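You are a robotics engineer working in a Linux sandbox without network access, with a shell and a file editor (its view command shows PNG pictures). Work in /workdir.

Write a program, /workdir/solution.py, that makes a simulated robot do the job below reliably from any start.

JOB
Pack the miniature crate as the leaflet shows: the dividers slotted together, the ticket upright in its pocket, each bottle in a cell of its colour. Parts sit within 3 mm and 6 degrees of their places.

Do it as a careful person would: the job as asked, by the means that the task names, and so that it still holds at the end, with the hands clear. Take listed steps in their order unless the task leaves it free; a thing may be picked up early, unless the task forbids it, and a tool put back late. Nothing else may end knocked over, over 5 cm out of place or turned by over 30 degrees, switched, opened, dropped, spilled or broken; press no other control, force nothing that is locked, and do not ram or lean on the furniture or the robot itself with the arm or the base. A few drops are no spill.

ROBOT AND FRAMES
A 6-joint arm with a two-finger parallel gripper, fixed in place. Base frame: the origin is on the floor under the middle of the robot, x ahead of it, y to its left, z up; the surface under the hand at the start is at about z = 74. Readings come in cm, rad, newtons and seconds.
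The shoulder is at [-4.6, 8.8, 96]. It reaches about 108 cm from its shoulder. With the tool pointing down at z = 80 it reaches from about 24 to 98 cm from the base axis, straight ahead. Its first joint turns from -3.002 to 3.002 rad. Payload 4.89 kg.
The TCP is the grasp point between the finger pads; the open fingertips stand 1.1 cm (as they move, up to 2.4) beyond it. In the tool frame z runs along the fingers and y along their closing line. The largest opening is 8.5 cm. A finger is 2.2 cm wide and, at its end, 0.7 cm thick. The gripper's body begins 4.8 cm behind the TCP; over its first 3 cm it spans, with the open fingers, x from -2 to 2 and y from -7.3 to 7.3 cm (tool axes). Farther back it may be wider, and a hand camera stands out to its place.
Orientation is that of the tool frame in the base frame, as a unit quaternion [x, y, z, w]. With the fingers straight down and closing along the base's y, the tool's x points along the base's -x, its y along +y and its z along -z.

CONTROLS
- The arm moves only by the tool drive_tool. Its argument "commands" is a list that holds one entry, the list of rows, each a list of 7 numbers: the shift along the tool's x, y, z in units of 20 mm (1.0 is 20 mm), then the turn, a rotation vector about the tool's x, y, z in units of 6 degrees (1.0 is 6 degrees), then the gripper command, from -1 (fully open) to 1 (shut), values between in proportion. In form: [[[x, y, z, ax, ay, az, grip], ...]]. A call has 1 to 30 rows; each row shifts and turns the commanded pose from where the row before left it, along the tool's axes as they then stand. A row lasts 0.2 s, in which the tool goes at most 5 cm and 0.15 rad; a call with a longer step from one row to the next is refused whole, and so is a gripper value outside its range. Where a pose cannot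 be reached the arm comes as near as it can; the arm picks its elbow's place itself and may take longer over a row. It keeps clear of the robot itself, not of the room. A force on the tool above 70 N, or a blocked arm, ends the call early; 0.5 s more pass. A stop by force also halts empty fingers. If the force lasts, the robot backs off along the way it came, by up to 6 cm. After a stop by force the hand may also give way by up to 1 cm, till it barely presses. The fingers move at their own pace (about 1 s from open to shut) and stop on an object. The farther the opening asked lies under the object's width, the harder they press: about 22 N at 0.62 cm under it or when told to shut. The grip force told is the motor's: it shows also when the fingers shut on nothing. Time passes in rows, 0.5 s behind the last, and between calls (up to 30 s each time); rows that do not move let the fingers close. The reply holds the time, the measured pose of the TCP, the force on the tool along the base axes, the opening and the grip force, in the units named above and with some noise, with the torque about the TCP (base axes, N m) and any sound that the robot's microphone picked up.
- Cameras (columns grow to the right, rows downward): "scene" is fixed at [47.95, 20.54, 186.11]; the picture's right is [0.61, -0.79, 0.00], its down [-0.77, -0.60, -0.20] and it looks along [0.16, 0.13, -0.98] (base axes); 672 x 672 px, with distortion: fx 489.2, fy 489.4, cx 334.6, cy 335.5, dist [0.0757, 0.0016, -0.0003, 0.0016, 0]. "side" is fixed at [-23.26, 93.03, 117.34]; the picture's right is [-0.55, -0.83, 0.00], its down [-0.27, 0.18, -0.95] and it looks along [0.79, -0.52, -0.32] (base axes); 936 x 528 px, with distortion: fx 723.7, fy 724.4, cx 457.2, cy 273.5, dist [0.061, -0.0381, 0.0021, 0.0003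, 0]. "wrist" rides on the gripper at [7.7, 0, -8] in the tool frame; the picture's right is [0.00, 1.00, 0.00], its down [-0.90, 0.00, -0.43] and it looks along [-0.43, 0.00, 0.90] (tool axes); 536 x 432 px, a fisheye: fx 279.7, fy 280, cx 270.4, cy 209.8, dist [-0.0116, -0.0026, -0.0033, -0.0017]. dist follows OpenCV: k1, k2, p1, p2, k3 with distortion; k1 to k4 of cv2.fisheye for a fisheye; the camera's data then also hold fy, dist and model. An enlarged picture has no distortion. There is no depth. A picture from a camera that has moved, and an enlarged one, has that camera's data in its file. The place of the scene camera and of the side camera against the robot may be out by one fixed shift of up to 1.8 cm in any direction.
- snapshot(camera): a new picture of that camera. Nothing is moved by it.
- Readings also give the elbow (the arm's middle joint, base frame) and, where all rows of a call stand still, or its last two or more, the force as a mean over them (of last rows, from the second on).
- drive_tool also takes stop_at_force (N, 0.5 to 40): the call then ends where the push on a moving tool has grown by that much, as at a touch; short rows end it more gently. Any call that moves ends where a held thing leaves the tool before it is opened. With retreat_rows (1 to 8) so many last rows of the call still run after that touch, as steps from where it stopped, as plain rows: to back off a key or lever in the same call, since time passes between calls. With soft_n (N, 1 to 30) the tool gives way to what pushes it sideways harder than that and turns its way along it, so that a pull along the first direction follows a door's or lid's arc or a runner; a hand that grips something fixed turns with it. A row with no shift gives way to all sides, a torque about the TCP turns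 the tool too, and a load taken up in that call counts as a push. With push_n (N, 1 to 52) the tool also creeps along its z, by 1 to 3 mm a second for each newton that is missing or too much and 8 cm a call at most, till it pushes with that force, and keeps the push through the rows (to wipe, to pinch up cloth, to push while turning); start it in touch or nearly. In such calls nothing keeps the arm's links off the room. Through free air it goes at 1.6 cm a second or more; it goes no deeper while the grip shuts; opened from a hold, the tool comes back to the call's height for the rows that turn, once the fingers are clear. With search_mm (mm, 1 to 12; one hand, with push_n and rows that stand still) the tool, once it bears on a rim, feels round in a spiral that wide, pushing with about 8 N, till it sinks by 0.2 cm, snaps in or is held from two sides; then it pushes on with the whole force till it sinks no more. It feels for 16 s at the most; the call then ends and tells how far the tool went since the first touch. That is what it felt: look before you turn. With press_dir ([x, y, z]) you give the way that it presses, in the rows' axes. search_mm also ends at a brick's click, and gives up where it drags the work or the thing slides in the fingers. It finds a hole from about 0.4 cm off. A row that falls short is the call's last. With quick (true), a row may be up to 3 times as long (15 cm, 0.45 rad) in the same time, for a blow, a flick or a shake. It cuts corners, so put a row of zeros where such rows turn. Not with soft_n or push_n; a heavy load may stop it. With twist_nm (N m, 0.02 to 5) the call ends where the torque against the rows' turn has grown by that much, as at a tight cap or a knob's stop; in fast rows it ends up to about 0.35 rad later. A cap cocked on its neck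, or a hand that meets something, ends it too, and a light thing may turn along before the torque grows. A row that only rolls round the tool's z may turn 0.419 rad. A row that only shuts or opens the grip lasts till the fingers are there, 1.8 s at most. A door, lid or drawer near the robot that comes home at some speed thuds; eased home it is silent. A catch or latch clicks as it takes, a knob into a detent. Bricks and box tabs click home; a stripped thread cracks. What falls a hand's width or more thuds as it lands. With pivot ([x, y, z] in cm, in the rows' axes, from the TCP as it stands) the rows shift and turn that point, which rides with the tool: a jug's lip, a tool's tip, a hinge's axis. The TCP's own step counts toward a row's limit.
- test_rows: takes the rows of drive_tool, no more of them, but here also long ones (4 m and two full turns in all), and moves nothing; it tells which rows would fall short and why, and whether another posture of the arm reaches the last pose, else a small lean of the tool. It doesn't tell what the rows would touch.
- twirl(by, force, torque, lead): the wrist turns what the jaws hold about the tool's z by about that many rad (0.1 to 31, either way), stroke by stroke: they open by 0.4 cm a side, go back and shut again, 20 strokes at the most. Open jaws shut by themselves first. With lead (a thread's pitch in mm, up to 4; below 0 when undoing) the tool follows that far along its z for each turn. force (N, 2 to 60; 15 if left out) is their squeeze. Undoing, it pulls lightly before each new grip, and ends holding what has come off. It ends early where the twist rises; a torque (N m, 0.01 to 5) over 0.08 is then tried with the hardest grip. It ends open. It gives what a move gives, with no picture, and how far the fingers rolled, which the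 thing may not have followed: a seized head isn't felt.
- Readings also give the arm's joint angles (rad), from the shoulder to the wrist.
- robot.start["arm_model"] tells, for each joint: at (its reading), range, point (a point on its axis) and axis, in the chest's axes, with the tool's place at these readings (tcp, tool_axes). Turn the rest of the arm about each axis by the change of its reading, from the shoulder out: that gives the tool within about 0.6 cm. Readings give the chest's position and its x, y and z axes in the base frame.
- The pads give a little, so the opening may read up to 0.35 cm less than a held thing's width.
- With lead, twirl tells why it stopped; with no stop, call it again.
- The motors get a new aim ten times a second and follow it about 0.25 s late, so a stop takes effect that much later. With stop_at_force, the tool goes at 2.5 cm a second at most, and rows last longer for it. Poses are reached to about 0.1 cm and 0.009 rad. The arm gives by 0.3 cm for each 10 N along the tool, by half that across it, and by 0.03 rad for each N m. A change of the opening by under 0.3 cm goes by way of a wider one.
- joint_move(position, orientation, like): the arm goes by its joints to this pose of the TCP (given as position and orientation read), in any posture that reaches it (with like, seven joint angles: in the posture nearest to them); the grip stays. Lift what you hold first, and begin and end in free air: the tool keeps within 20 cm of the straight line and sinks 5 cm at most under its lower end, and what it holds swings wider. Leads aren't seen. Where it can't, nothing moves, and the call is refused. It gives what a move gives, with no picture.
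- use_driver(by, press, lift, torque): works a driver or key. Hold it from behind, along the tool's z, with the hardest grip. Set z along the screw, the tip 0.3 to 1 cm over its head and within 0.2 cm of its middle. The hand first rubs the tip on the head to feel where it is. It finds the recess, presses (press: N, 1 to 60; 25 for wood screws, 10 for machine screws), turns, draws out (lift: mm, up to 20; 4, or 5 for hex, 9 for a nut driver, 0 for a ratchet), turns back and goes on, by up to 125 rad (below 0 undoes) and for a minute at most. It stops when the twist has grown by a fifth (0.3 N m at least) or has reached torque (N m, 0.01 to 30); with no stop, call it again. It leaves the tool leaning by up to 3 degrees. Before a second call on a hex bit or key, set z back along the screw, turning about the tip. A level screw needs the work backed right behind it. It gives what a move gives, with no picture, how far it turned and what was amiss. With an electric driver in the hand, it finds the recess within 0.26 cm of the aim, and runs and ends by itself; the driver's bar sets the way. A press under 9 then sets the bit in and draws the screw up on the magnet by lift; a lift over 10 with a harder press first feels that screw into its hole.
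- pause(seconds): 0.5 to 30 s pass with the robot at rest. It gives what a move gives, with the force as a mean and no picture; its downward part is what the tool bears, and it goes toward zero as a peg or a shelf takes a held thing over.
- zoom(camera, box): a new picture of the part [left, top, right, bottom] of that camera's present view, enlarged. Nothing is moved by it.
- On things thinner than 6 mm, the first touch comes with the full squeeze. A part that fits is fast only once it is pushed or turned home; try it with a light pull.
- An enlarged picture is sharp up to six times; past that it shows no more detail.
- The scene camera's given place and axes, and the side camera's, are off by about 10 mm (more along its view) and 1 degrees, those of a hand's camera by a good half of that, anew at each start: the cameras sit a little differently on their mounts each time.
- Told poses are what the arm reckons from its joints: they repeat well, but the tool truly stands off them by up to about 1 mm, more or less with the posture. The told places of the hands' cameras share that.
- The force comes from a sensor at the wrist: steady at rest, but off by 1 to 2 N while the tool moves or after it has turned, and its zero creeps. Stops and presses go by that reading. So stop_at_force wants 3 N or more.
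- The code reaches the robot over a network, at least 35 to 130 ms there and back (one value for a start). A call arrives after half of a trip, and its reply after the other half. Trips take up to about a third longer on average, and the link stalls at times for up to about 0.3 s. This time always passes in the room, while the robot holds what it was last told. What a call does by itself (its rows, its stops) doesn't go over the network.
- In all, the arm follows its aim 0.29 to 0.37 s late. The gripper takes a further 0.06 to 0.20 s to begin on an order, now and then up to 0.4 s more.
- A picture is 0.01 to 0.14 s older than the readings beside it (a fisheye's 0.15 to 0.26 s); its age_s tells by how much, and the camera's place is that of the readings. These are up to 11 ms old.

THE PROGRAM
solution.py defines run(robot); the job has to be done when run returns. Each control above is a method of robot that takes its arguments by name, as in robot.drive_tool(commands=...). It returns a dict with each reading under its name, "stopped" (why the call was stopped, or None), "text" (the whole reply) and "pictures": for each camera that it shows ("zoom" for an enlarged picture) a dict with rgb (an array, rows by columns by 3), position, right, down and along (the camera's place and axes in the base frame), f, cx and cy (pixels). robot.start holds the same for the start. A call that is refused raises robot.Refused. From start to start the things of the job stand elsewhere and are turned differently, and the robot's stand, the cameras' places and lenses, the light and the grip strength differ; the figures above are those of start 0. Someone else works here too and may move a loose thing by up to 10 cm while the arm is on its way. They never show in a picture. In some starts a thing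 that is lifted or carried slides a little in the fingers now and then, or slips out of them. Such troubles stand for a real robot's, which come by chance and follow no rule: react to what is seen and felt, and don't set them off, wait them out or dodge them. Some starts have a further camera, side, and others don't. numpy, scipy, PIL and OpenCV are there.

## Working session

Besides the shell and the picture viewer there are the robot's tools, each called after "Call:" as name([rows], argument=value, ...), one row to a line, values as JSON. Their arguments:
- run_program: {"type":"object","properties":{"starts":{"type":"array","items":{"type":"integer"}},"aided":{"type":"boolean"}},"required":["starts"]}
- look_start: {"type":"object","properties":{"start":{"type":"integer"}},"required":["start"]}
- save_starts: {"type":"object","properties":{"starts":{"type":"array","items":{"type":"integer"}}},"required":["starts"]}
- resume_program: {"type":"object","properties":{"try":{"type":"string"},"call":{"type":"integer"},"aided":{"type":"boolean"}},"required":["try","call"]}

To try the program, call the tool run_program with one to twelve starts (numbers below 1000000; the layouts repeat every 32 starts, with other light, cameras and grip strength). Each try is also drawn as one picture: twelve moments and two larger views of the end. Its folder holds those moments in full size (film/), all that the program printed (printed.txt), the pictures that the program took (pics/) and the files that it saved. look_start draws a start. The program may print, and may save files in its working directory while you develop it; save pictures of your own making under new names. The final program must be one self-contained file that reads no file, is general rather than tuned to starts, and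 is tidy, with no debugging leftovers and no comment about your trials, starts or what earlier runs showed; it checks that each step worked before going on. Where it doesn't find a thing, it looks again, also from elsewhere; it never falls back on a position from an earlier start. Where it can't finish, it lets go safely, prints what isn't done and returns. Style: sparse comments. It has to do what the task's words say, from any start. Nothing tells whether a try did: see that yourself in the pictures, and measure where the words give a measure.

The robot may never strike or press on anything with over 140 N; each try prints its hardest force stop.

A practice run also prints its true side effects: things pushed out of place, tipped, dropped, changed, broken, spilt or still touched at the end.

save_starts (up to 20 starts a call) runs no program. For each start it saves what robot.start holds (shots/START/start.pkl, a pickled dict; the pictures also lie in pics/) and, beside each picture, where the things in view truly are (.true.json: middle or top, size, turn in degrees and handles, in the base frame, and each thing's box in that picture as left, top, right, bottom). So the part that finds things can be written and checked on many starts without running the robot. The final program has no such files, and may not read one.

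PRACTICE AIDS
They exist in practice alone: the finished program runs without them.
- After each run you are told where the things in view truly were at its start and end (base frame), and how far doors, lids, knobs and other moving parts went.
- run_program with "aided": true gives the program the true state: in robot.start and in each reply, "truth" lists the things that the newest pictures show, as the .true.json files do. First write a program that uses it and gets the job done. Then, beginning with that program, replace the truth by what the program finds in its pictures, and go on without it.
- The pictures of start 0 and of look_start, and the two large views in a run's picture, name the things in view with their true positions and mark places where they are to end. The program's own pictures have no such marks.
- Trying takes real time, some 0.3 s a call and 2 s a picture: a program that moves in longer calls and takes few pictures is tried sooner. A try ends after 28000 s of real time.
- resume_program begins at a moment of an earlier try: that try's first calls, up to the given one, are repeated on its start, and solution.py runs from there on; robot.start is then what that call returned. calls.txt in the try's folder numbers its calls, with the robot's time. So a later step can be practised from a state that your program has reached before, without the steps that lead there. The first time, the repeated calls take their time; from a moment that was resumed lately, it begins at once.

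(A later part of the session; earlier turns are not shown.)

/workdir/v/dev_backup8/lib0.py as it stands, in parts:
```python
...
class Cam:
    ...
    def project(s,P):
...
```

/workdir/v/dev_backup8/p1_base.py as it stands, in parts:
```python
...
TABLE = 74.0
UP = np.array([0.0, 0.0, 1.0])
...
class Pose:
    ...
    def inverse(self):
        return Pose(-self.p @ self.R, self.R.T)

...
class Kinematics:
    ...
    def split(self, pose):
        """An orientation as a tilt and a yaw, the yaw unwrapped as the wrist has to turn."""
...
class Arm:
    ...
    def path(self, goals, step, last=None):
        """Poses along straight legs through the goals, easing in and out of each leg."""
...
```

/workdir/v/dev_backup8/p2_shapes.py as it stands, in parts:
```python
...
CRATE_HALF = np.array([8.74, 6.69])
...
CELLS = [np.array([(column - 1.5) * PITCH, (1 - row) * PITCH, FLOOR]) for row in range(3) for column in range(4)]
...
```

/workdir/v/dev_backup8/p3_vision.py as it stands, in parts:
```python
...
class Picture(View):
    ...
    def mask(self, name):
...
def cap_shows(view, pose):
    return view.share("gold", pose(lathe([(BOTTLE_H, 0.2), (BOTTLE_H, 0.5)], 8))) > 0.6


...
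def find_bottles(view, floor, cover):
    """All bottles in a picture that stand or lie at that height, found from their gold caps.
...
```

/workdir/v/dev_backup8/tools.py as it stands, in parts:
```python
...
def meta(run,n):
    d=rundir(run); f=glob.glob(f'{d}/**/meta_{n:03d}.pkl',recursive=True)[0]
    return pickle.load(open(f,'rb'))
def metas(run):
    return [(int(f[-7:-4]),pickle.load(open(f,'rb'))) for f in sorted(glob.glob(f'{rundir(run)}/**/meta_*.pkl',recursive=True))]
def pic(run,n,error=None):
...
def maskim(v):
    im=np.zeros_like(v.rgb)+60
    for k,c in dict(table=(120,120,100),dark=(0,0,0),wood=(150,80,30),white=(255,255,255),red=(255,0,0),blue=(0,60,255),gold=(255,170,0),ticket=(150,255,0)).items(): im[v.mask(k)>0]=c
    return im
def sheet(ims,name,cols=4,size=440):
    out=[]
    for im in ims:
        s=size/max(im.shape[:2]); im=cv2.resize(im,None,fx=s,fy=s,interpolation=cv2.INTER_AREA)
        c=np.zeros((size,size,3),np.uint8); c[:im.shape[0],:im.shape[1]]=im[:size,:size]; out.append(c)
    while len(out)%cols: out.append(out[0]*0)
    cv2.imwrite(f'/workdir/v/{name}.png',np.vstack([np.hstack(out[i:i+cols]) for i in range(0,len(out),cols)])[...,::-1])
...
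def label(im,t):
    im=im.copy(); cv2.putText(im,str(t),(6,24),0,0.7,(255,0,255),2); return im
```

```bash
cd /workdir/dev; cat p6_job.py; cat tools.py; cat offline.py
```

```text
class Bottles(Hands):
    def cap_grip(self, yaw, lean):
        R = tool(yaw, lean)
        return Pose(np.array([0, 0, BOTTLE_H - 1.1]) - (fingertip(2 * CAP_R) - 1.0) * R[:, 2], R)

    def best_grip(self, foot, leans, opening, obstacles):
        """The cap grip on a bottle standing here that is in reach, has room and needs the least lean and turn."""
        roll, options = self.kin.solve(self.arm.aim)[1], []
        for lean, yaw in itertools.product(leans, self.crate.yaw + np.arange(24) * np.pi / 12):
            grip = self.cap_grip(yaw, lean)
            pose = Pose(foot) * grip
            if self.kin.reaches(pose, pose.shifted(3 * UP)):
                options.append((abs(lean) + 0.15 * (lean > 0) + 0.04 * abs(self.kin.solve(pose)[1] - roll), lean, grip))
        best = (np.inf, None, None)
        for cost, lean, grip in sorted(options, key=lambda option: option[0]):
            if cost < best[0]:
                pose = Pose(foot) * grip
                room = min(self.room(self.kin.eased(pose.shifted(rise * UP)), opening, obstacles) for rise in (0, 5))
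                if room > 0.05:
                    best = min(best, (cost + 0.5 * max(0, 1 - room) ** 2, lean, grip), key=lambda option: option[0])
        return best[1:]

    def choose_bottle(self, colour):
        if not any(bottle.colour == colour for bottle in self.bottles):
            self.survey()
        wanted = [bottle for bottle in self.bottles if bottle.colour == colour]
        if not wanted:
            raise Trouble(f"no {colour} bottle was found")
        return min(wanted, key=lambda bottle: flat_distance(bottle.middle, self.crate.p) + 30 * bottle.failures)

    def grip_for(self, bottle, opening=3.6):
        leans = np.radians([0, -8, 8, -16, 16, -24, 24, -32, -40, -46, -52])
        lean, grip = self.best_grip(bottle.pose.p, leans, opening, self.obstacles(bottle))
        if not grip:
            raise Mishap(f"no grip on the {bottle.name} is within reach")
        return lean, grip

    def sight_bottle(self, bottle):
        """Goes above a bottle and finds its exact pose."""
        for _ in range(3):
            expected, upright = bottle.middle, bottle.upright
            if upright:
                self.arm.opening = 6.0
                self.travel(self.aloft(Pose(bottle.pose.p) * self.grip_for(bottle)[1]).shifted(2.5 * UP))
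            else:
                self.view_from(expected + 23 * UP, bearing(expected - self.kin.foot) + np.arange(4) * np.pi / 2, -0.2)
            self.tag = 'bottle hover'
            view = self.look(points=at_height(expected, TABLE) + lathe([(0, 9), (10, 7)]))
            if bottle not in self.notice_bottles(view):
                if bottle in self.bottles:
                    self.bottles.remove(bottle)
                self.notice_bottles(self.look())
                raise Mishap(f"the {bottle.name} is not where it was")
            if flat_distance(bottle.middle, expected) < 2 and bottle.upright == upright:
                break
        sigma = np.array([1, 1, 0, 0, 0, 0] if bottle.upright else [0, 1, 1, 0.2, 0, 0])
        fit = Fit([view], bottle.pieces, bottle.pose, sigma, (0.6, 0.3, 0.15), bottle_edges)
        dbg('fit', round(bottle.score, 2), np.round(fit.shift, 2), round(fit.support, 2), 'moved', (fit.pose([0, 0, 4.9]) - expected).round(1))
        self.log_truth(bottle.colour, fit.pose([0, 0, 4.9]))
        bottle.pose = fit.pose

    def lying_grips(self, bottle):
        """Grips across a lying bottle, the handiest first: their slant, the opening, the width and the hand's pose."""
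        yaw, slants = bearing(bottle.pose.R[:, 2]), np.radians([45, 52, 38, 30, 15, 0, -15, -30, -45])
        spots = ((4.6, BOTTLE_R), (3.2, BOTTLE_R), (1.8, BOTTLE_R), (8.9, CAP_R))
        for roll, slant, play, (along, radius), flip in itertools.product((0, 0.25, -0.25, 0.45, -0.45), slants, (1.7, 0.7), spots, (0, 1)):
            R = rot(roll * heading(yaw)) @ tool(yaw + flip * np.pi, slant if flip else -slant)
            corner = 1.1 * abs(np.sin(slant)) + (radius + play / 2 + 0.75) * abs(np.sin(roll))
            depth = min(0.7 * radius, (BOTTLE_R - 0.3 - corner) / np.cos(slant))
            if depth > 0.15:
                yield slant, 2 * radius + play, 2 * radius, Pose(bottle.pose([0, 0, along]) - (fingertip(2 * radius) - depth) * R[:, 2], R)

    def stand_up(self, bottle):
        """Grips a fallen bottle aslant and stands it on a free spot, or else lays it where that can be done."""
        obstacles = self.obstacles(bottle)
        for slant, opening, width, grasp in self.lying_grips(bottle):
            if self.passable([grasp], opening, obstacles, 0.05):
                dbg('NOTE stand up', np.degrees(slant), opening, 'roll', grasp.R[2, 1].round(2))
                self.take(bottle, bottle.pose.inverse() * grasp, opening, width)
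                yaws = self.crate.yaw + np.arange(12) * np.pi / 6
                upright = [standing(0, 0, 0, yaw) for yaw in yaws if slant > 0.5]
                return self.set_down(upright, [lying(BOTTLE_R * UP, yaw) for yaw in yaws])
        raise Mishap(f"the fallen {bottle.name} cannot be gripped")

    def clear_crate(self, bottle):
        """Looks for a dropped bottle on and in the crate and, if it is there, takes it to the table."""
        self.tag = 'stray'
        view = self.look_into_crate()
        on_top = [found.pose for found in find_bottles(view, TABLE + GRID_TOP, self.packed_caps())
                  if not found.upright and found.colour == bottle.colour and self.over_crate(found.middle)]
        empty = [Pose(self.crate(foot)) for cell, foot in enumerate(CELLS) if cell not in self.packed]
        inside = [pose for pose in empty if cap_shows(view, pose)]
        dbg('NOTE strays', len(on_top), len(inside))
        if on_top:
            views = [view, self.look_into_crate(1), self.look_into_crate(2)]
            fit = Fit(views, bottle.pieces, on_top[0], np.array([1, 1, 1, 0.2, 0.2, 0]), (0.8, 0.5, 0.3, 0.15), bottle_edges)
            dbg('NOTE on top', fit.shift.round(2), round(fit.support, 2))
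            self.log_truth(bottle.colour, fit.pose([0, 0, 4.9]))
            bottle.pose = fit.pose
            self.stand_up(bottle)
        elif inside:
            bottle.pose = inside[0]
            self.take(bottle, self.grip_for(bottle, 2.7)[1], 2.7, 2 * CAP_R)
            self.set_down([standing(0, 0, 0, yaw) for yaw in np.arange(12) * np.pi / 6])

    def lower_into_cell(self, seat):
        """Tells whether the held bottle went in."""
        self.travel(seat * self.held.inverse(), rest=0)
        for offset in ((0, 0), (0.3, 0), (-0.3, 0), (0, 0.3), (0, -0.3)):
            aim = seat.shifted(self.crate.R[:, :2] @ offset)
            self.bring(aim.shifted((GRID_TOP + 1.6) * UP), step=1.5, rest=2)
            if not self.bring(aim.shifted(4.6 * UP), step=0.25, touch=5):
                self.bring(aim.shifted(-0.15 * UP), step=0.45, touch=6)
            dbg('gap', self.gap(seat))
            if self.gap(seat) < 2.0:
                return True
        return False

    def upright_bottle(self, colour):
        """A bottle of that colour, seen standing just now."""
        if self.load:
            self.put_back()
        if self.dropped:
            self.clear_crate(self.dropped)
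            self.dropped = None
            self.survey()
        bottle = self.choose_bottle(colour)
        bottle.failures += 1
        for _ in range(4):
            self.sight_bottle(bottle)
            if bottle.upright:
                return bottle
            self.stand_up(bottle)
        raise Mishap(f"the {bottle.name} does not stay standing")

    def fill_cell(self, cell, colour):
        arm, bottle = self.arm, self.upright_bottle(colour)
        lean, grip = self.grip_for(bottle)
        foot = self.crate(CELLS[cell])
        _, placing = self.best_grip(foot, [lean], 2.7, self.obstacles(bottle))
        if not placing:
            raise Mishap("the hand has no room at the cell")
        self.take(bottle, grip, 3.6, 2 * CAP_R)
        if not self.lower_into_cell(standing(*foot, bearing(placing.R[:, 1]) - bearing(grip.R[:, 1]))):
            raise Mishap(f"the {bottle.name} does not enter its cell")
        self.dropped = bottle
        self.let_go(2.7)
        bottle.pose = Pose(foot)
        arm.opening = 6.0
        arm.move(self.kin.eased(arm.aim.shifted(3 * UP)), rest=2)
        self.tag = 'bottle placed'
        if not (cap_shows(self.look(points=self.crate(CRATE * [1.1, 1.2, 1.8])), bottle.pose)
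                or any(cap_shows(self.look_into_crate(turn), bottle.pose) for turn in (0, 1))):
            raise Mishap(f"the {bottle.name} is not in its cell")
        self.log_truth(bottle.colour, bottle.middle)
        self.dropped = None
        self.bottles.remove(bottle)
        self.packed[cell] = bottle


class Job(Plates, Bottles):
    def insist(self, step, *things):
        """Makes attempts at a step until one ends without a mishap."""
        for attempt in range(10):
            try:
                if attempt:
                    self.arm.move(self.aloft(self.arm.aim), step=1.5)
                return step(*things)
            except Mishap as mishap:
                print(f"Trying again: {mishap}.")
                dbg('MISHAP', mishap, 'call', self.robot.calls)
                if isinstance(mishap, Slipped):
                    self.note_drop()
        raise Trouble("too many attempts went wrong")

    def audit(self):
        """Looks the crate over and strikes off what is not in its place any more."""
        self.tag = 'audit'
        views, ticket = [self.look_into_crate(turn) for turn in (0, 1, 2)], self.parts[-1]
        self.packed = {cell: bottle for cell, bottle in self.packed.items() if any(cap_shows(view, bottle.pose) for view in views)}
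        if not any(self.seated(ticket, view) for view in views):
            ticket.place = "loose"

    def undone(self):
        names = [f"the {part.name}" for part in self.parts if part.place != "crate"]
        return names + [f"the bottle in row {cell // 4 + 1}, place {cell % 4 + 1}" for cell in range(12) if cell not in self.packed]

    def pack(self):
        self.insist(self.locate_crate)
        plan = self.insist(self.read_plan)
        self.insist(self.locate_rack)
        self.insist(self.survey)
        for _ in range(2):
            for part in self.parts:
                if part.place != "crate":
                    self.insist(self.fit_plate, part)
            for cell, colour in enumerate(plan):
                if cell not in self.packed:
                    self.insist(self.fill_cell, cell, colour)
            self.insist(self.audit)
            if not self.undone():
                return

    def withdraw(self):
        """Puts down whatever is still held and takes the hand up and away."""
        if self.load:
            self.put_back()
        self.arm.move(self.aloft(self.arm.aim), step=1.5)
        self.arm.opening = FULL_OPEN
        self.travel(self.home)


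#D
class Counted:
    def __init__(self, robot):
        self.inner, self.calls, self.last = robot, 0, robot.start
        self.start, self.Refused = robot.start, robot.Refused

    def __getattr__(self, name):
        def call(**options):
            self.calls += 1
            self.last = getattr(self.inner, name)(**options)
            return self.last
        return call
#E


def run(robot):
    #D
    robot = Counted(robot)
    #E
    job = Job(robot)
    for step in (job.pack, lambda: job.insist(job.withdraw)):
        try:
            step()
        except Exception as problem:
            print(f"Stopped: {problem}.")
            #D
            import traceback
            dbg(traceback.format_exc())
            #E
    print(f"Not in place: {', '.join(job.undone())}." if job.undone() else "The crate is packed.")
import pickle,glob,json,os,time,sys
for f in ('p1_base','p2_shapes','p3_vision'): exec(open(f'/workdir/dev/{f}.py').read())
_idx={}
def dbg(*a): print(*a)
def rundir(n):
    if isinstance(n,tuple): return f'/workdir/runs/{n[0]:03d}_start{n[1]}'
    return glob.glob(f'/workdir/runs/{int(n):03d}_*')[0]
def meta(run,n):
    d=rundir(run); f=glob.glob(f'{d}/**/meta_{n:03d}.pkl',recursive=True)[0]
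    return pickle.load(open(f,'rb'))
def metas(run):
    return [(int(f[-7:-4]),pickle.load(open(f,'rb'))) for f in sorted(glob.glob(f'{rundir(run)}/**/meta_*.pkl',recursive=True))]
def pic(run,n,error=None):
    d=rundir(run); m=meta(run,n)
    if d not in _idx:
        c=f'/workdir/v/idx_{os.path.basename(d)}.pkl'
        if not os.path.exists(c):
            pickle.dump({int(cv2.imread(f).astype(np.int64).sum()):f for f in glob.glob(d+'/pics/*.png')},open(c,'wb'))
        _idx[d]=pickle.load(open(c,'rb'))
    p=dict(m['pic']); p['rgb']=cv2.imread(_idx[d][m['sum']])[...,::-1].copy()
    v=Picture(p,m['table'],m['error'] if error is None else error); v.meta=m; v.tool=Pose(*m['tool']); v.crate=Pose(*m['crate']) if m['crate'] else None
    v.hand=[v.tool(p) for p in hand_pieces(m['width'])[:8]] if m['name']=='wrist' else []
    return v
def maskim(v):
    im=np.zeros_like(v.rgb)+60
    for k,c in dict(table=(120,120,100),dark=(0,0,0),wood=(150,80,30),white=(255,255,255),red=(255,0,0),blue=(0,60,255),gold=(255,170,0),ticket=(150,255,0)).items(): im[v.mask(k)>0]=c
    return im
def sheet(ims,name,cols=4,size=440):
    out=[]
    for im in ims:
        s=size/max(im.shape[:2]); im=cv2.resize(im,None,fx=s,fy=s,interpolation=cv2.INTER_AREA)
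        c=np.zeros((size,size,3),np.uint8); c[:im.shape[0],:im.shape[1]]=im[:size,:size]; out.append(c)
    while len(out)%cols: out.append(out[0]*0)
    cv2.imwrite(f'/workdir/v/{name}.png',np.vstack([np.hstack(out[i:i+cols]) for i in range(0,len(out),cols)])[...,::-1])
def draw(v,pts,im=None,col=(0,255,255),r=1):
    im=v.rgb.copy() if im is None else im
    for u in v.project(pts): cv2.circle(im,(int(round(u[0]*8)),int(round(u[1]*8))),r*8,col,-1,cv2.LINE_AA,3)
    return im
def label(im,t):
    im=im.copy(); cv2.putText(im,str(t),(6,24),0,0.7,(255,0,255),2); return im
from tools import *
for f in ('p4_bench','p5_job','p6_job'): exec(open(f'/workdir/dev/{f}.py').read())
QUIET=[True]
def dbg(*a):
    LAST.append(a)
    if not QUIET[0]: print(*a)
LAST=[]
class Fake:
    def __init__(s,start): s.start=start
RUNS={0:13,1:13,2:13,4:13,7:13,8:13,9:13,10:13,3:12,5:12,6:12}
def job_at(s,k):
    job=Job(Fake(pickle.load(open(f'/workdir/shots/{s}/start.pkl','rb'))))
    m=[m for n,m in metas((RUNS[s],s)) if m['tag'].endswith('hover')][0]
    job.crate=job.front=Pose(*m['crate']); job.leaflet=Pose(*m['leaflet'])
    job.bottles=[Bottle(c,Pose(*p)) for c,p in m['bottles']]
    job.set_rack(Pose(*m['rack']))
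    for part in job.parts[:k]: part.pose,part.place=job.crate*part.seat,'crate'
    job.parts[k].place='loose'
    return job
def fallen(job,part,case):
    y=part.slot.p[1]; pl=part.plate; h=pl.height
    def at(footy,footz,sign,slope):
        R=rot([0,0,0 if sign<0 else np.pi])@rot([np.pi/2-slope,0,0])
        return job.rack*Pose([0,footy,footz],R)*Pose([0,0,h])
    if case=='flat+':
        if y+h/2<11.3: return at(y,2.2+pl.thickness/2,1,0)
        return at(11.3,2.35,1,-np.arcsin(2.2/h))
    if case=='lean':
        if pl is TICKET: return at(-11.3,2.3,-1,-np.arcsin(2.2/h))
        return at(y,2.1,-1,np.radians(47))
    if case=='table':
        return at(15 if pl is LONG else -15,pl.thickness/2,1 if pl is LONG else -1,0)
def job_from(run,s,n):
    job=Job(Fake(pickle.load(open(f'/workdir/shots/{s%32}/start.pkl','rb')))); m=meta((run,s),n)
    P=lambda p: None if p is None else Pose(*p)
    job.crate,job.rack,job.leaflet=P(m['crate']),P(m['rack']),P(m['leaflet']); job.front=job.crate
    for part,(place,pose) in zip(job.parts,m['parts']): part.place,part.pose=place,P(pose)
    job.bottles=[Bottle(c,P(p)) for c,p in m['bottles']]
    job.packed={k:Bottle(c,Pose(job.crate(CELLS[k]))) for k,c in m['packed'].items()}
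    return job
```

```bash
cd /workdir/dev; cat > t_glare.py <<'EOF'
from tools import *
ims=[]
for n in (59,63):
    v=pic((38,109),n)
    ims+= [label(v.rgb,n), maskim(v)]
    print(n, v.meta['table'], [(b.colour,round(b.score,2),b.pose.p.round(1)) for b in find_bottles(v,TABLE,[])])
sheet(ims,'glare',cols=2,size=600)
EOF
python3 t_glare.py
```

```text
59 [115.31259  106.002914  82.292404] [('red', np.float32(1.0), array([33.2, 38.4, 74. ]))]
63 [115.31259  106.002914  82.292404] []
```

View /workdir/v/glare.png

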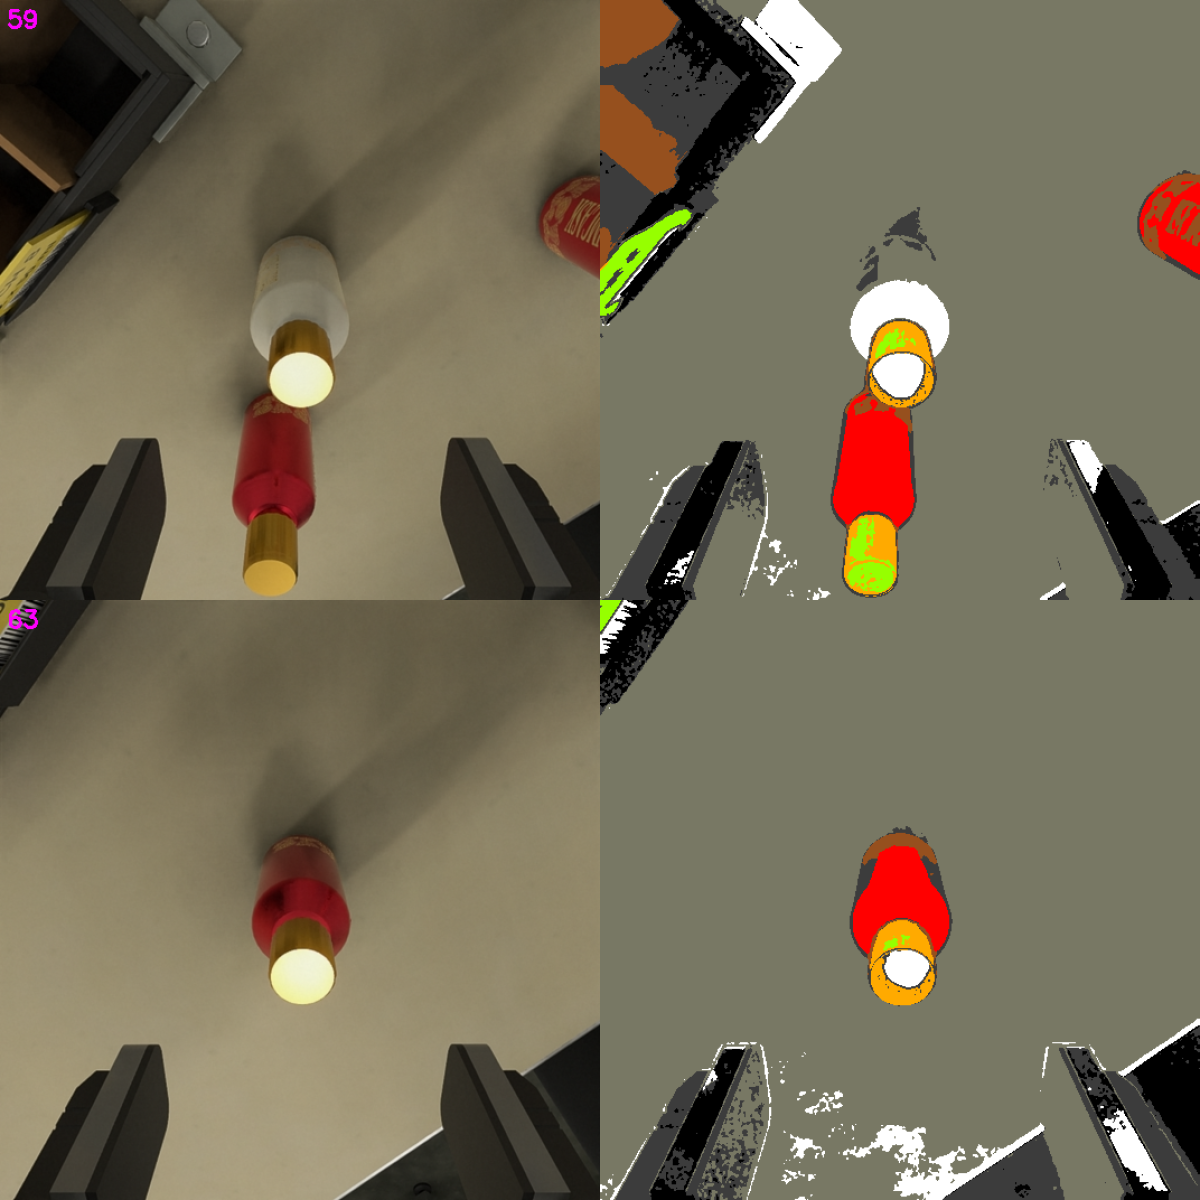

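```bash
cd /workdir/dev; cat > t_glare2.py <<'EOF'
from tools import *
for n,(x,y) in ((59,(302,378)),(63,(303,372))):
    v=pic((38,109),n); s=v.rgb.shape[1]/600
    print(v.rgb.shape, np.sort(v.rgb[...,0],axis=None)[-40])
    for dx in range(-34,36,4):
        X,Y=int((x+dx)*s),int(y*s)
        c=v.colour[Y,X]; r,g,b=np.log(c+0.025)
        print(dx,v.rgb[Y,X],'g %.2f warm %.2f cool %.2f'%(g,r-g,b-g), v.mask('gold')[Y,X], v.mask('white')[Y,X])
EOF
python3 t_glare2.py; ls /workdir/runs | wc -l; ls /workdir/dev; du -sh /workdir/runs; df -h /workdir | tail -1
```

```text
(536, 536, 3) 244
-34 [115  87  38] g -0.03 warm 0.14 cool -0.35 0.0 0.0
-30 [244 240 188] g 0.78 warm -0.06 cool -0.00 1.0 0.0
-26 [238 240 196] g 0.83 warm -0.09 cool 0.05 0.0 1.0
-22 [238 240 205] g 0.83 warm -0.09 cool 0.09 0.0 1.0
-18 [236 239 205] g 0.82 warm -0.09 cool 0.10 0.0 1.0
-14 [237 239 209] g 0.83 warm -0.09 cool 0.12 0.0 1.0
-10 [239 240 212] g 0.83 warm -0.09 cool 0.13 0.0 1.0
-6 [238 239 213] g 0.83 warm -0.09 cool 0.14 0.0 1.0
-2 [237 239 213] g 0.82 warm -0.09 cool 0.14 0.0 1.0
2 [236 238 211] g 0.82 warm -0.09 cool 0.13 0.0 1.0
6 [237 239 209] g 0.83 warm -0.09 cool 0.12 0.0 1.0
10 [237 240 207] g 0.83 warm -0.09 cool 0.11 0.0 1.0
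14 [237 238 202] g 0.82 warm -0.09 cool 0.09 0.0 1.0
18 [238 240 199] g 0.83 warm -0.09 cool 0.07 0.0 1.0
22 [238 240 190] g 0.83 warm -0.09 cool 0.02 0.0 0.0
26 [238 240 178] g 0.82 warm -0.09 cool -0.04 1.0 0.0
30 [244 238 174] g 0.72 warm -0.05 cool -0.09 1.0 0.0
34 [139 121  88] g 0.11 warm 0.06 cool -0.09 0.0 0.0
(536, 536, 3) 247
-34 [129 100  49] g 0.08 warm 0.13 cool -0.34 0.0 0.0
-30 [247 239 172] g 0.74 warm -0.04 cool -0.11 1.0 0.0
-26 [241 243 178] g 0.84 warm -0.09 cool -0.06 1.0 0.0
-22 [242 245 189] g 0.84 warm -0.09 cool -0.00 1.0 0.0
-18 [241 243 196] g 0.84 warm -0.09 cool 0.03 0.0 0.0
-14 [242 243 205] g 0.84 warm -0.09 cool 0.08 0.0 1.0
-10 [242 243 208] g 0.84 warm -0.09 cool 0.09 0.0 1.0
-6 [241 244 211] g 0.84 warm -0.09 cool 0.10 0.0 1.0
-2 [241 243 211] g 0.84 warm -0.09 cool 0.11 0.0 1.0
2 [241 245 214] g 0.84 warm -0.09 cool 0.12 0.0 1.0
6 [241 243 214] g 0.84 warm -0.09 cool 0.12 0.0 1.0
10 [240 242 211] g 0.84 warm -0.09 cool 0.12 0.0 1.0
14 [241 243 210] g 0.84 warm -0.09 cool 0.10 0.0 1.0
18 [241 243 206] g 0.84 warm -0.09 cool 0.09 0.0 1.0
22 [241 243 201] g 0.84 warm -0.09 cool 0.06 0.0 1.0
26 [241 242 193] g 0.84 warm -0.09 cool 0.03 0.0 0.0
30 [247 237 184] g 0.67 warm -0.03 cool -0.04 1.0 0.0
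34 [169 151 116] g 0.28 warm 0.04 cool -0.04 0.0 0.0
125
build.py
col.py
e1.py
ed.py
ev.py
ev_rim.py
lib0.py
meas.py
meas2.py
mk.py
mkr.py
mkx.py
moved.py
offline.py
old
p1_base.py
p2_shapes.py
p3_vision.py
p4_bench.py
p5_job.py
p6_job.py
phantoms.py
slips.py
t1.py
t10.py
t11.py
t12.py
t13.py
t14.py
t15.py
t2.py
t3.py
t4.py
t5.py
t6.py
t7.py
t8.py
t9.py
t_glare.py
t_glare2.py
tools.py
tr.py
x0.npy
x_common.py
x_drop.py
x_falls.py
x_inject.py
x_inner.py
x_move.py
x_pinch.py
x_res.py
3.3G	/workdir/runs
/dev/vda        252G  4.8G   77G   6% /
```

```bash
cd /workdir/dev; cat > t_glare3.py <<'EOF'
from tools import *
import sys,collections
def filled(v):
    gold=np.uint8(v.mask('gold'))
    level = v.rgb / max(215.0, np.sort(v.rgb[..., 0], axis=None)[-40])
    whole=cv2.drawContours(np.zeros_like(gold), cv2.findContours(gold, cv2.RETR_EXTERNAL, cv2.CHAIN_APPROX_SIMPLE)[0], -1, 1, -1)
    return np.float32(gold | whole & (level[...,:2].min(2)>0.85))
st=collections.Counter(); bad=[]
for d in sorted(glob.glob('/workdir/runs/0*_start*')):
    run=(int(os.path.basename(d)[:3]),int(d.split('start')[1]))
    if run[0] not in (24,25,27,28,29,38): continue
    for n,m in metas(run):
        if m['tag'] not in ('bottle hover','bottle placed','audit'): continue
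        try: v=pic(run,n)
        except KeyError: continue
        new=filled(v); ch=(new!=v.mask('gold')).sum()
        st[m['tag']]+=1
        if ch<30: continue
        st[m['tag']+' changed']+=1
        if m['tag']=='bottle hover':
            a=[(b.colour,round(float(b.score),2)) for b in find_bottles(v,TABLE,[])]
            v.cache['masks']['gold']=new
            b=[(b.colour,round(float(b.score),2)) for b in find_bottles(v,TABLE,[])]
            if len(a)!=len(b) or any(abs(x[1]-y[1])>0.1 for x,y in zip(a,b)): print(run,n,ch,a,b)
        else:
            f=lambda: [int(cap_shows(v,Pose(v.crate(c)))) for c in CELLS]
            a=f(); v.cache['masks']['gold']=new; b=f()
            if a!=b: print(run,n,m['tag'],ch,a,b,sorted(m['packed']))
print(st)
EOF
time python3 t_glare3.py
```

```text
(27, 66) 68 bottle placed 386 [0, 1, 1, 1, 1, 1, 1, 1, 0, 1, 1, 0] [0, 1, 1, 1, 1, 1, 1, 1, 1, 1, 1, 0] [0, 1, 2, 3, 4, 5, 6, 7, 8, 9]
(38, 102) 61 84 [('blue', 0.61)] [('blue', 0.72)]
(38, 109) 63 1194 [] [('red', 0.91)]
(38, 109) 65 1048 [('red', 0.47)] [('red', 0.95)]
Counter({'bottle hover': 689, 'bottle placed': 551, 'audit': 129, 'bottle placed changed': 31, 'bottle hover changed': 15, 'audit changed': 14})
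real	2m10.409s
user	2m1.473s
sys	0m3.358s
```

```bash
cd /workdir/dev; sed -i 's/cv2.findContours(gold, cv2.RETR_EXTERNAL/cv2.findContours(cv2.morphologyEx(gold, cv2.MORPH_CLOSE, np.ones((7,7))), cv2.RETR_EXTERNAL/' t_glare3.py; time python3 t_glare3.py
```

```text
(25, 46) 49 116 [('red', 0.93), ('blue', 0.53), ('white', 0.98), ('red', 0.74), ('red', 0.81), ('blue', 0.79), ('red', 0.8)] [('red', 0.93), ('blue', 0.53), ('white', 0.98), ('red', 0.75), ('red', 0.81), ('blue', 0.8), ('white', 0.43), ('red', 0.8)]
(27, 65) 37 319 [('red', 0.81), ('white', 0.8)] [('red', 0.92), ('white', 0.8)]
(27, 66) 68 bottle placed 387 [0, 1, 1, 1, 1, 1, 1, 1, 0, 1, 1, 0] [0, 1, 1, 1, 1, 1, 1, 1, 1, 1, 1, 0] [0, 1, 2, 3, 4, 5, 6, 7, 8, 9]
(27, 68) 50 158 [('white', 0.73), ('white', 0.46)] [('white', 0.73)]
(27, 68) 54 255 [('blue', 0.7), ('white', 0.45)] [('blue', 0.7)]
(28, 72) 81 audit 235 [1, 1, 1, 1, 1, 1, 1, 1, 1, 0, 1, 1] [1, 1, 1, 1, 1, 1, 1, 1, 1, 1, 1, 1] [0, 1, 2, 3, 4, 5, 6, 7, 8, 9, 10, 11]
(28, 75) 74 223 [('red', 0.83), ('red', 0.61)] [('red', 0.93), ('red', 0.61)]
(29, 100) 147 287 [('red', 0.75)] [('red', 0.89)]
(29, 79) 52 775 [('red', 0.61), ('blue', 0.73)] [('red', 0.79), ('blue', 0.73)]
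(29, 96) 85 909 [('white', 0.74)] []
(38, 102) 61 84 [('blue', 0.61)] [('blue', 0.72)]
(38, 109) 59 1589 [('red', 1.0)] [('white', 0.64), ('red', 1.0)]
(38, 109) 61 519 [('white', 0.49), ('red', 1.0)] [('white', 0.64), ('red', 1.0)]
(38, 109) 63 1195 [] [('red', 0.91)]
(38, 109) 64 155 [('red', 0.84), ('red', 0.76)] [('red', 0.84), ('red', 0.93)]
(38, 109) 65 1048 [('red', 0.47)] [('red', 0.95)]
Counter({'bottle hover': 689, 'bottle placed': 551, 'audit': 129, 'bottle placed changed': 114, 'audit changed': 68, 'bottle hover changed': 59})
real	1m50.578s
user	1m47.957s
sys	0m2.899s
```

```bash
cd /workdir/dev; cat > t_glare4.py <<'EOF'
from tools import *
def filled(v):
    gold=np.uint8(v.mask('gold'))
    level = v.rgb / max(215.0, np.sort(v.rgb[..., 0], axis=None)[-40])
    whole=cv2.drawContours(np.zeros_like(gold), cv2.findContours(cv2.morphologyEx(gold, cv2.MORPH_CLOSE, np.ones((7,7))), cv2.RETR_EXTERNAL, cv2.CHAIN_APPROX_SIMPLE)[0], -1, 1, -1)
    return np.float32(gold | whole & (level[...,:2].min(2)>0.85))
ims=[]
for run,n in (((25,46),49),((29,96),85),((27,68),50)):
    v=pic(run,n); a=maskim(v); v.cache['masks']['gold']=filled(v)
    ims+=[label(v.rgb,(run,n)),a,maskim(v)]
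sheet(ims,'glare',cols=3,size=500)
EOF
python3 t_glare4.py
```

```text
(no output)
```

View /workdir/v/glare.png

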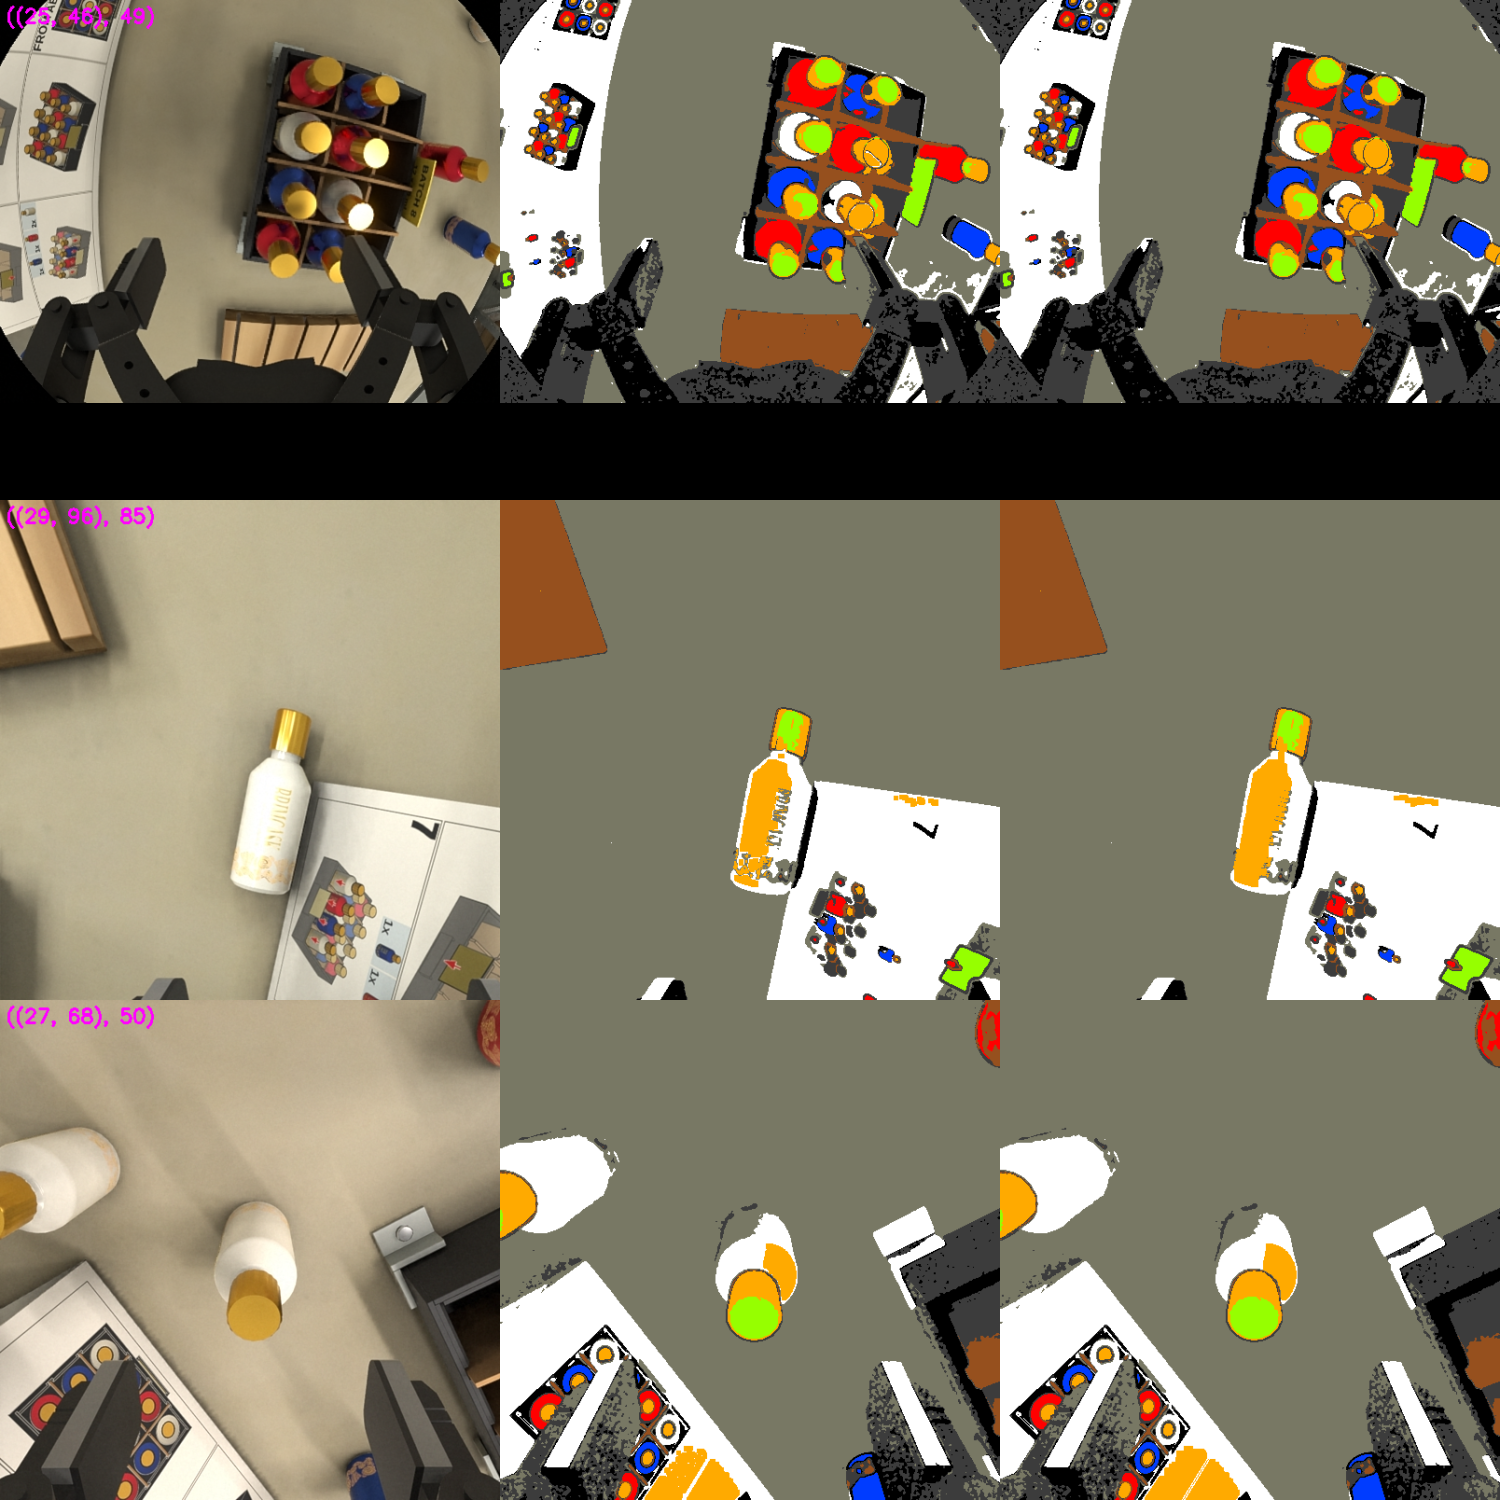

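```bash
cd /workdir/dev; cat > t_glare5.py <<'EOF'
from tools import *
import sys,collections
def newgold(v):
    r, g, b = np.log(v.colour + 0.025).transpose(2, 0, 1)
    warm, cool, lit = r - g, b - g, v.colour.max(2) > 0.18
    level = v.rgb / max(215.0, np.sort(v.rgb[..., 0], axis=None)[-40])
    gold = np.uint8(lit & (cool < -0.45) & (warm < 0.05 - 0.36 * cool) & (warm > -0.12) | (level[..., 0] > 0.97) & (level[..., 1] > 0.88) & (cool < 0.02)
                     | (g > 0.4) & (cool < -0.07) & (warm < 0.07))
    near = cv2.dilate(gold, np.ones((7, 7)))
    out = gold.copy()
    for least in (0.9, 0.97):
        bright = cv2.morphologyEx(np.uint8(level[..., :2].min(2) > least), cv2.MORPH_OPEN, np.ones((3, 3)))
        for rim in cv2.findContours(bright, cv2.RETR_EXTERNAL, cv2.CHAIN_APPROX_NONE)[0]:
            if cv2.contourArea(rim) > 1.8 * cv2.minEnclosingCircle(rim)[1] ** 2 and near[rim[:, 0, 1], rim[:, 0, 0]].mean() > 0.3:
                cv2.drawContours(out, [rim], 0, 1, -1)
    return np.float32(out)
if __name__=='__main__':
  st=collections.Counter(); bad=[]
  for d in sorted(glob.glob('/workdir/runs/0*_start*')):
    run=(int(os.path.basename(d)[:3]),int(d.split('start')[1]))
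    if run[0] not in map(int,sys.argv[1:]): continue
    for n,m in metas(run):
        if m['tag'] not in ('bottle hover','bottle placed','audit','survey','fallen','stray'): continue
        try: v=pic(run,n)
        except KeyError: continue
        new=newgold(v); ch=(new!=v.mask('gold')).sum()
        st[m['tag']]+=1
        if ch<10: continue
        st[m['tag']+' changed']+=1
        if m['tag'] in ('bottle hover','survey','fallen'):
            f=lambda: [(b.colour[0],round(float(b.score),2)) for b in find_bottles(v,TABLE,[]) if not (abs(v.crate.inverse()(b.middle)[:2])<CRATE_HALF).all()]
            a=f(); v.cache['masks']['gold']=new; b=f()
            if len(a)!=len(b) or any(abs(x[1]-y[1])>0.1 for x,y in zip(a,b)): print(run,n,m['tag'],ch,[x for x in a if x not in b],[x for x in b if x not in a])
        else:
            f=lambda: {i for i,c in enumerate(CELLS) if cap_shows(v,Pose(v.crate(c)))}
            a=f(); v.cache['masks']['gold']=new; b=f()
            if a!=b: print(run,n,m['tag'],ch,'lost',a-b,'won',b-a,len(m['packed']))
  print(st)
EOF
(python3 t_glare5.py 24 25 27 > /tmp/g1 &  python3 t_glare5.py 28 29 38 > /tmp/g2; wait); cat /tmp/g1 /tmp/g2
```

```text
(24, 33) 39 bottle hover 2232 [] [('r', 0.89)]
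(24, 34) 47 bottle hover 1325 [('w', 0.87)] [('w', 1.0)]
(24, 34) 67 audit 1019 lost set() won {9} 12
(24, 35) 53 bottle hover 2348 [('r', 0.44)] [('r', 0.59)]
(24, 35) 56 bottle placed 756 lost set() won {4} 6
(24, 35) 58 bottle placed 497 lost set() won {5} 7
(24, 35) 64 bottle placed 817 lost set() won {9} 10
(24, 35) 66 bottle placed 405 lost set() won {9} 11
(24, 35) 67 audit 2959 lost set() won {9, 10} 12
(24, 35) 68 audit 2815 lost set() won {8, 9} 12
(24, 37) 51 bottle placed 235 lost set() won {4} 4
(24, 37) 61 bottle placed 328 lost set() won {8} 8
(24, 37) 73 audit 1465 lost set() won {8} 12
(24, 38) 48 bottle hover 4289 [] [('b', 0.8)]
(24, 38) 68 bottle placed 565 lost set() won {9} 11
(24, 38) 69 audit 1082 lost set() won {9} 12
(24, 38) 70 audit 1337 lost set() won {9} 12
(25, 40) 76 audit 1552 lost set() won {9} 12
(25, 40) 77 audit 1249 lost set() won {9} 12
(25, 41) 52 bottle placed 298 lost set() won {4} 4
(25, 41) 70 bottle placed 675 lost set() won {9} 11
(25, 41) 71 audit 1576 lost set() won {9} 12
(25, 41) 72 audit 3096 lost set() won {8, 9} 12
(25, 44) 48 fallen 42 [('b', 0.73), ('b', 0.44), ('b', 0.5)] [('b', 0.74), ('b', 0.72)]
(25, 44) 89 bottle hover 27144 [('w', 0.42)] []
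(27, 64) 46 bottle placed 473 lost set() won {5} 7
(27, 65) 37 bottle hover 329 [('r', 0.81)] [('r', 0.93)]
(27, 65) 38 bottle placed 1482 lost set() won {0, 1} 2
(27, 65) 54 bottle placed 1928 lost set() won {8, 9} 10
(27, 66) 55 bottle placed 248 lost set() won {4} 4
(27, 66) 68 bottle placed 389 lost set() won {8} 10
(27, 66) 72 audit 1490 lost set() won {8} 12
(27, 68) 50 bottle hover 4858 [('w', 0.73), ('w', 0.46)] [('w', 0.81)]
(27, 68) 54 bottle hover 9368 [('w', 0.45)] []
(27, 68) 56 bottle hover 1729 [('w', 0.82)] [('w', 0.95)]
(27, 68) 68 bottle hover 839 [('w', 0.8)] [('w', 0.93)]
(27, 69) 67 bottle placed 412 lost {8} won set() 8
(27, 71) 26 survey 33095 [('w', 0.46), ('w', 0.63), ('w', 0.62), ('w', 0.67)] [('w', 0.76), ('w', 0.69), ('w', 0.72)]
(27, 71) 68 bottle placed 710 lost set() won {8} 10
(27, 71) 71 audit 3218 lost set() won {9, 10} 12
(27, 71) 72 audit 3183 lost set() won {8, 9} 12
Counter({'bottle hover': 308, 'bottle placed': 293, 'bottle placed changed': 128, 'audit': 72, 'bottle hover changed': 70, 'survey': 47, 'audit changed': 46, 'fallen': 33, 'survey changed': 9, 'fallen changed': 9, 'stray': 4})
(28, 72) 81 audit 893 lost set() won {9} 12
(28, 72) 82 audit 2527 lost set() won {8, 9} 12
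(28, 74) 67 bottle placed 189 lost set() won {4} 4
(28, 74) 90 audit 758 lost set() won {9} 12
(28, 74) 91 audit 759 lost set() won {8} 12
(28, 75) 74 bottle hover 349 [('r', 0.83)] [('r', 0.94)]
(28, 75) 85 audit 1386 lost set() won {9} 12
(28, 75) 86 audit 3012 lost set() won {8, 9} 12
(28, 76) 27 fallen 1341 [] [('b', 0.67)]
(28, 76) 104 bottle placed 783 lost set() won {0} 7
(28, 76) 110 bottle placed 197 lost set() won {9} 9
(28, 76) 111 bottle placed 599 lost set() won {9} 9
(28, 76) 112 bottle placed 1528 lost set() won {8} 9
(28, 76) 117 audit 613 lost set() won {9} 12
(28, 76) 118 audit 1507 lost set() won {8} 12
(28, 77) 49 bottle placed 608 lost set() won {0} 1
(28, 77) 82 audit 705 lost set() won {9} 12
(29, 100) 30 fallen 1105 [('r', 0.54)] [('r', 0.66), ('r', 0.81)]
(29, 100) 33 fallen 2003 [] [('r', 0.83)]
(29, 100) 147 bottle hover 283 [('r', 0.75)] [('r', 0.89)]
(29, 78) 49 bottle hover 1965 [] [('b', 0.54)]
(29, 79) 72 stray 784 lost set() won {9} 10
(29, 79) 80 audit 866 lost set() won {9} 12
(29, 96) 41 fallen 311 [('w', 0.96), ('w', 0.43), ('w', 0.7)] [('w', 0.97), ('w', 0.73)]
(29, 96) 77 bottle placed 685 lost {8} won set() 10
(29, 97) 57 bottle placed 207 lost {4} won set() 4
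(29, 97) 79 audit 1327 lost {8} won set() 12
(29, 98) 66 bottle placed 319 lost set() won {4} 4
(29, 98) 87 audit 977 lost set() won {9} 12
(38, 102) 81 audit 2934 lost set() won {9, 10} 12
(38, 102) 82 audit 2880 lost set() won {8, 9} 12
(38, 103) 17 survey 83 [] [('r', 0.85)]
(38, 103) 48 fallen 63 [] [('r', 0.86)]
(38, 103) 80 bottle placed 527 lost {8} won set() 10
(38, 103) 82 bottle placed 483 lost {9} won set() 11
(38, 103) 83 audit 2967 lost set() won {9, 10} 12
(38, 105) 91 bottle placed 433 lost set() won {0} 1
(38, 105) 96 bottle placed 1850 lost set() won {0, 1} 2
(38, 105) 98 bottle placed 2673 lost set() won {0, 1, 2} 3
(38, 105) 102 bottle placed 686 lost set() won {0, 5} 5
(38, 105) 115 bottle placed 1358 lost set() won {8} 10
(38, 105) 118 audit 1852 lost set() won {9} 12
(38, 105) 119 audit 2300 lost set() won {8} 12
(38, 106) 78 audit 825 lost {8} won set() 12
(38, 107) 83 audit 1017 lost set() won {8} 12
(38, 109) 53 bottle placed 422 lost set() won {0} 1
(38, 109) 59 bottle hover 1580 [] [('w', 0.61)]
(38, 109) 61 bottle hover 508 [('w', 0.49)] [('w', 0.63)]
(38, 109) 63 bottle hover 1186 [] [('r', 0.91)]
(38, 109) 64 bottle hover 149 [('r', 0.76)] [('r', 0.93)]
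(38, 109) 65 bottle hover 1041 [('r', 0.47)] [('r', 0.95)]
(38, 109) 68 bottle placed 318 lost set() won {4} 4
Counter({'bottle hover': 381, 'fallen': 316, 'bottle placed': 258, 'survey': 103, 'bottle placed changed': 81, 'bottle hover changed': 70, 'audit': 57, 'fallen changed': 56, 'audit changed': 35, 'stray': 33, 'stray changed': 7, 'survey changed': 6})
```

```bash
cd /workdir/dev; cat > t_glare6.py <<'EOF'
from t_glare5 import *
ims=[]
for run,n,c in (((27,69),67,8),((29,96),77,8),((29,97),57,4),((29,97),79,8),((38,103),80,8),((38,103),82,9),((38,106),78,8),((27,68),54,None)):
    v=pic(run,n); v.cache.clear(); v.mask('gold'); v.cache['masks']['gold']=newgold(v)
    m=maskim(v)
    if c is None: ims+=[label(v.rgb,(run,n)),m]; continue
    x,y=v.project(v.crate(CELLS[c])+9.8*UP).astype(int); s=(slice(max(0,y-60),y+60),slice(max(0,x-60),x+60))
    up=lambda im: cv2.resize(im[s],None,fx=3,fy=3,interpolation=cv2.INTER_NEAREST)
    ims+=[label(up(v.rgb),(run,n)),up(m)]
sheet(ims,'glare',cols=4,size=360)
EOF
python3 t_glare6.py
```

```text
(no output)
```

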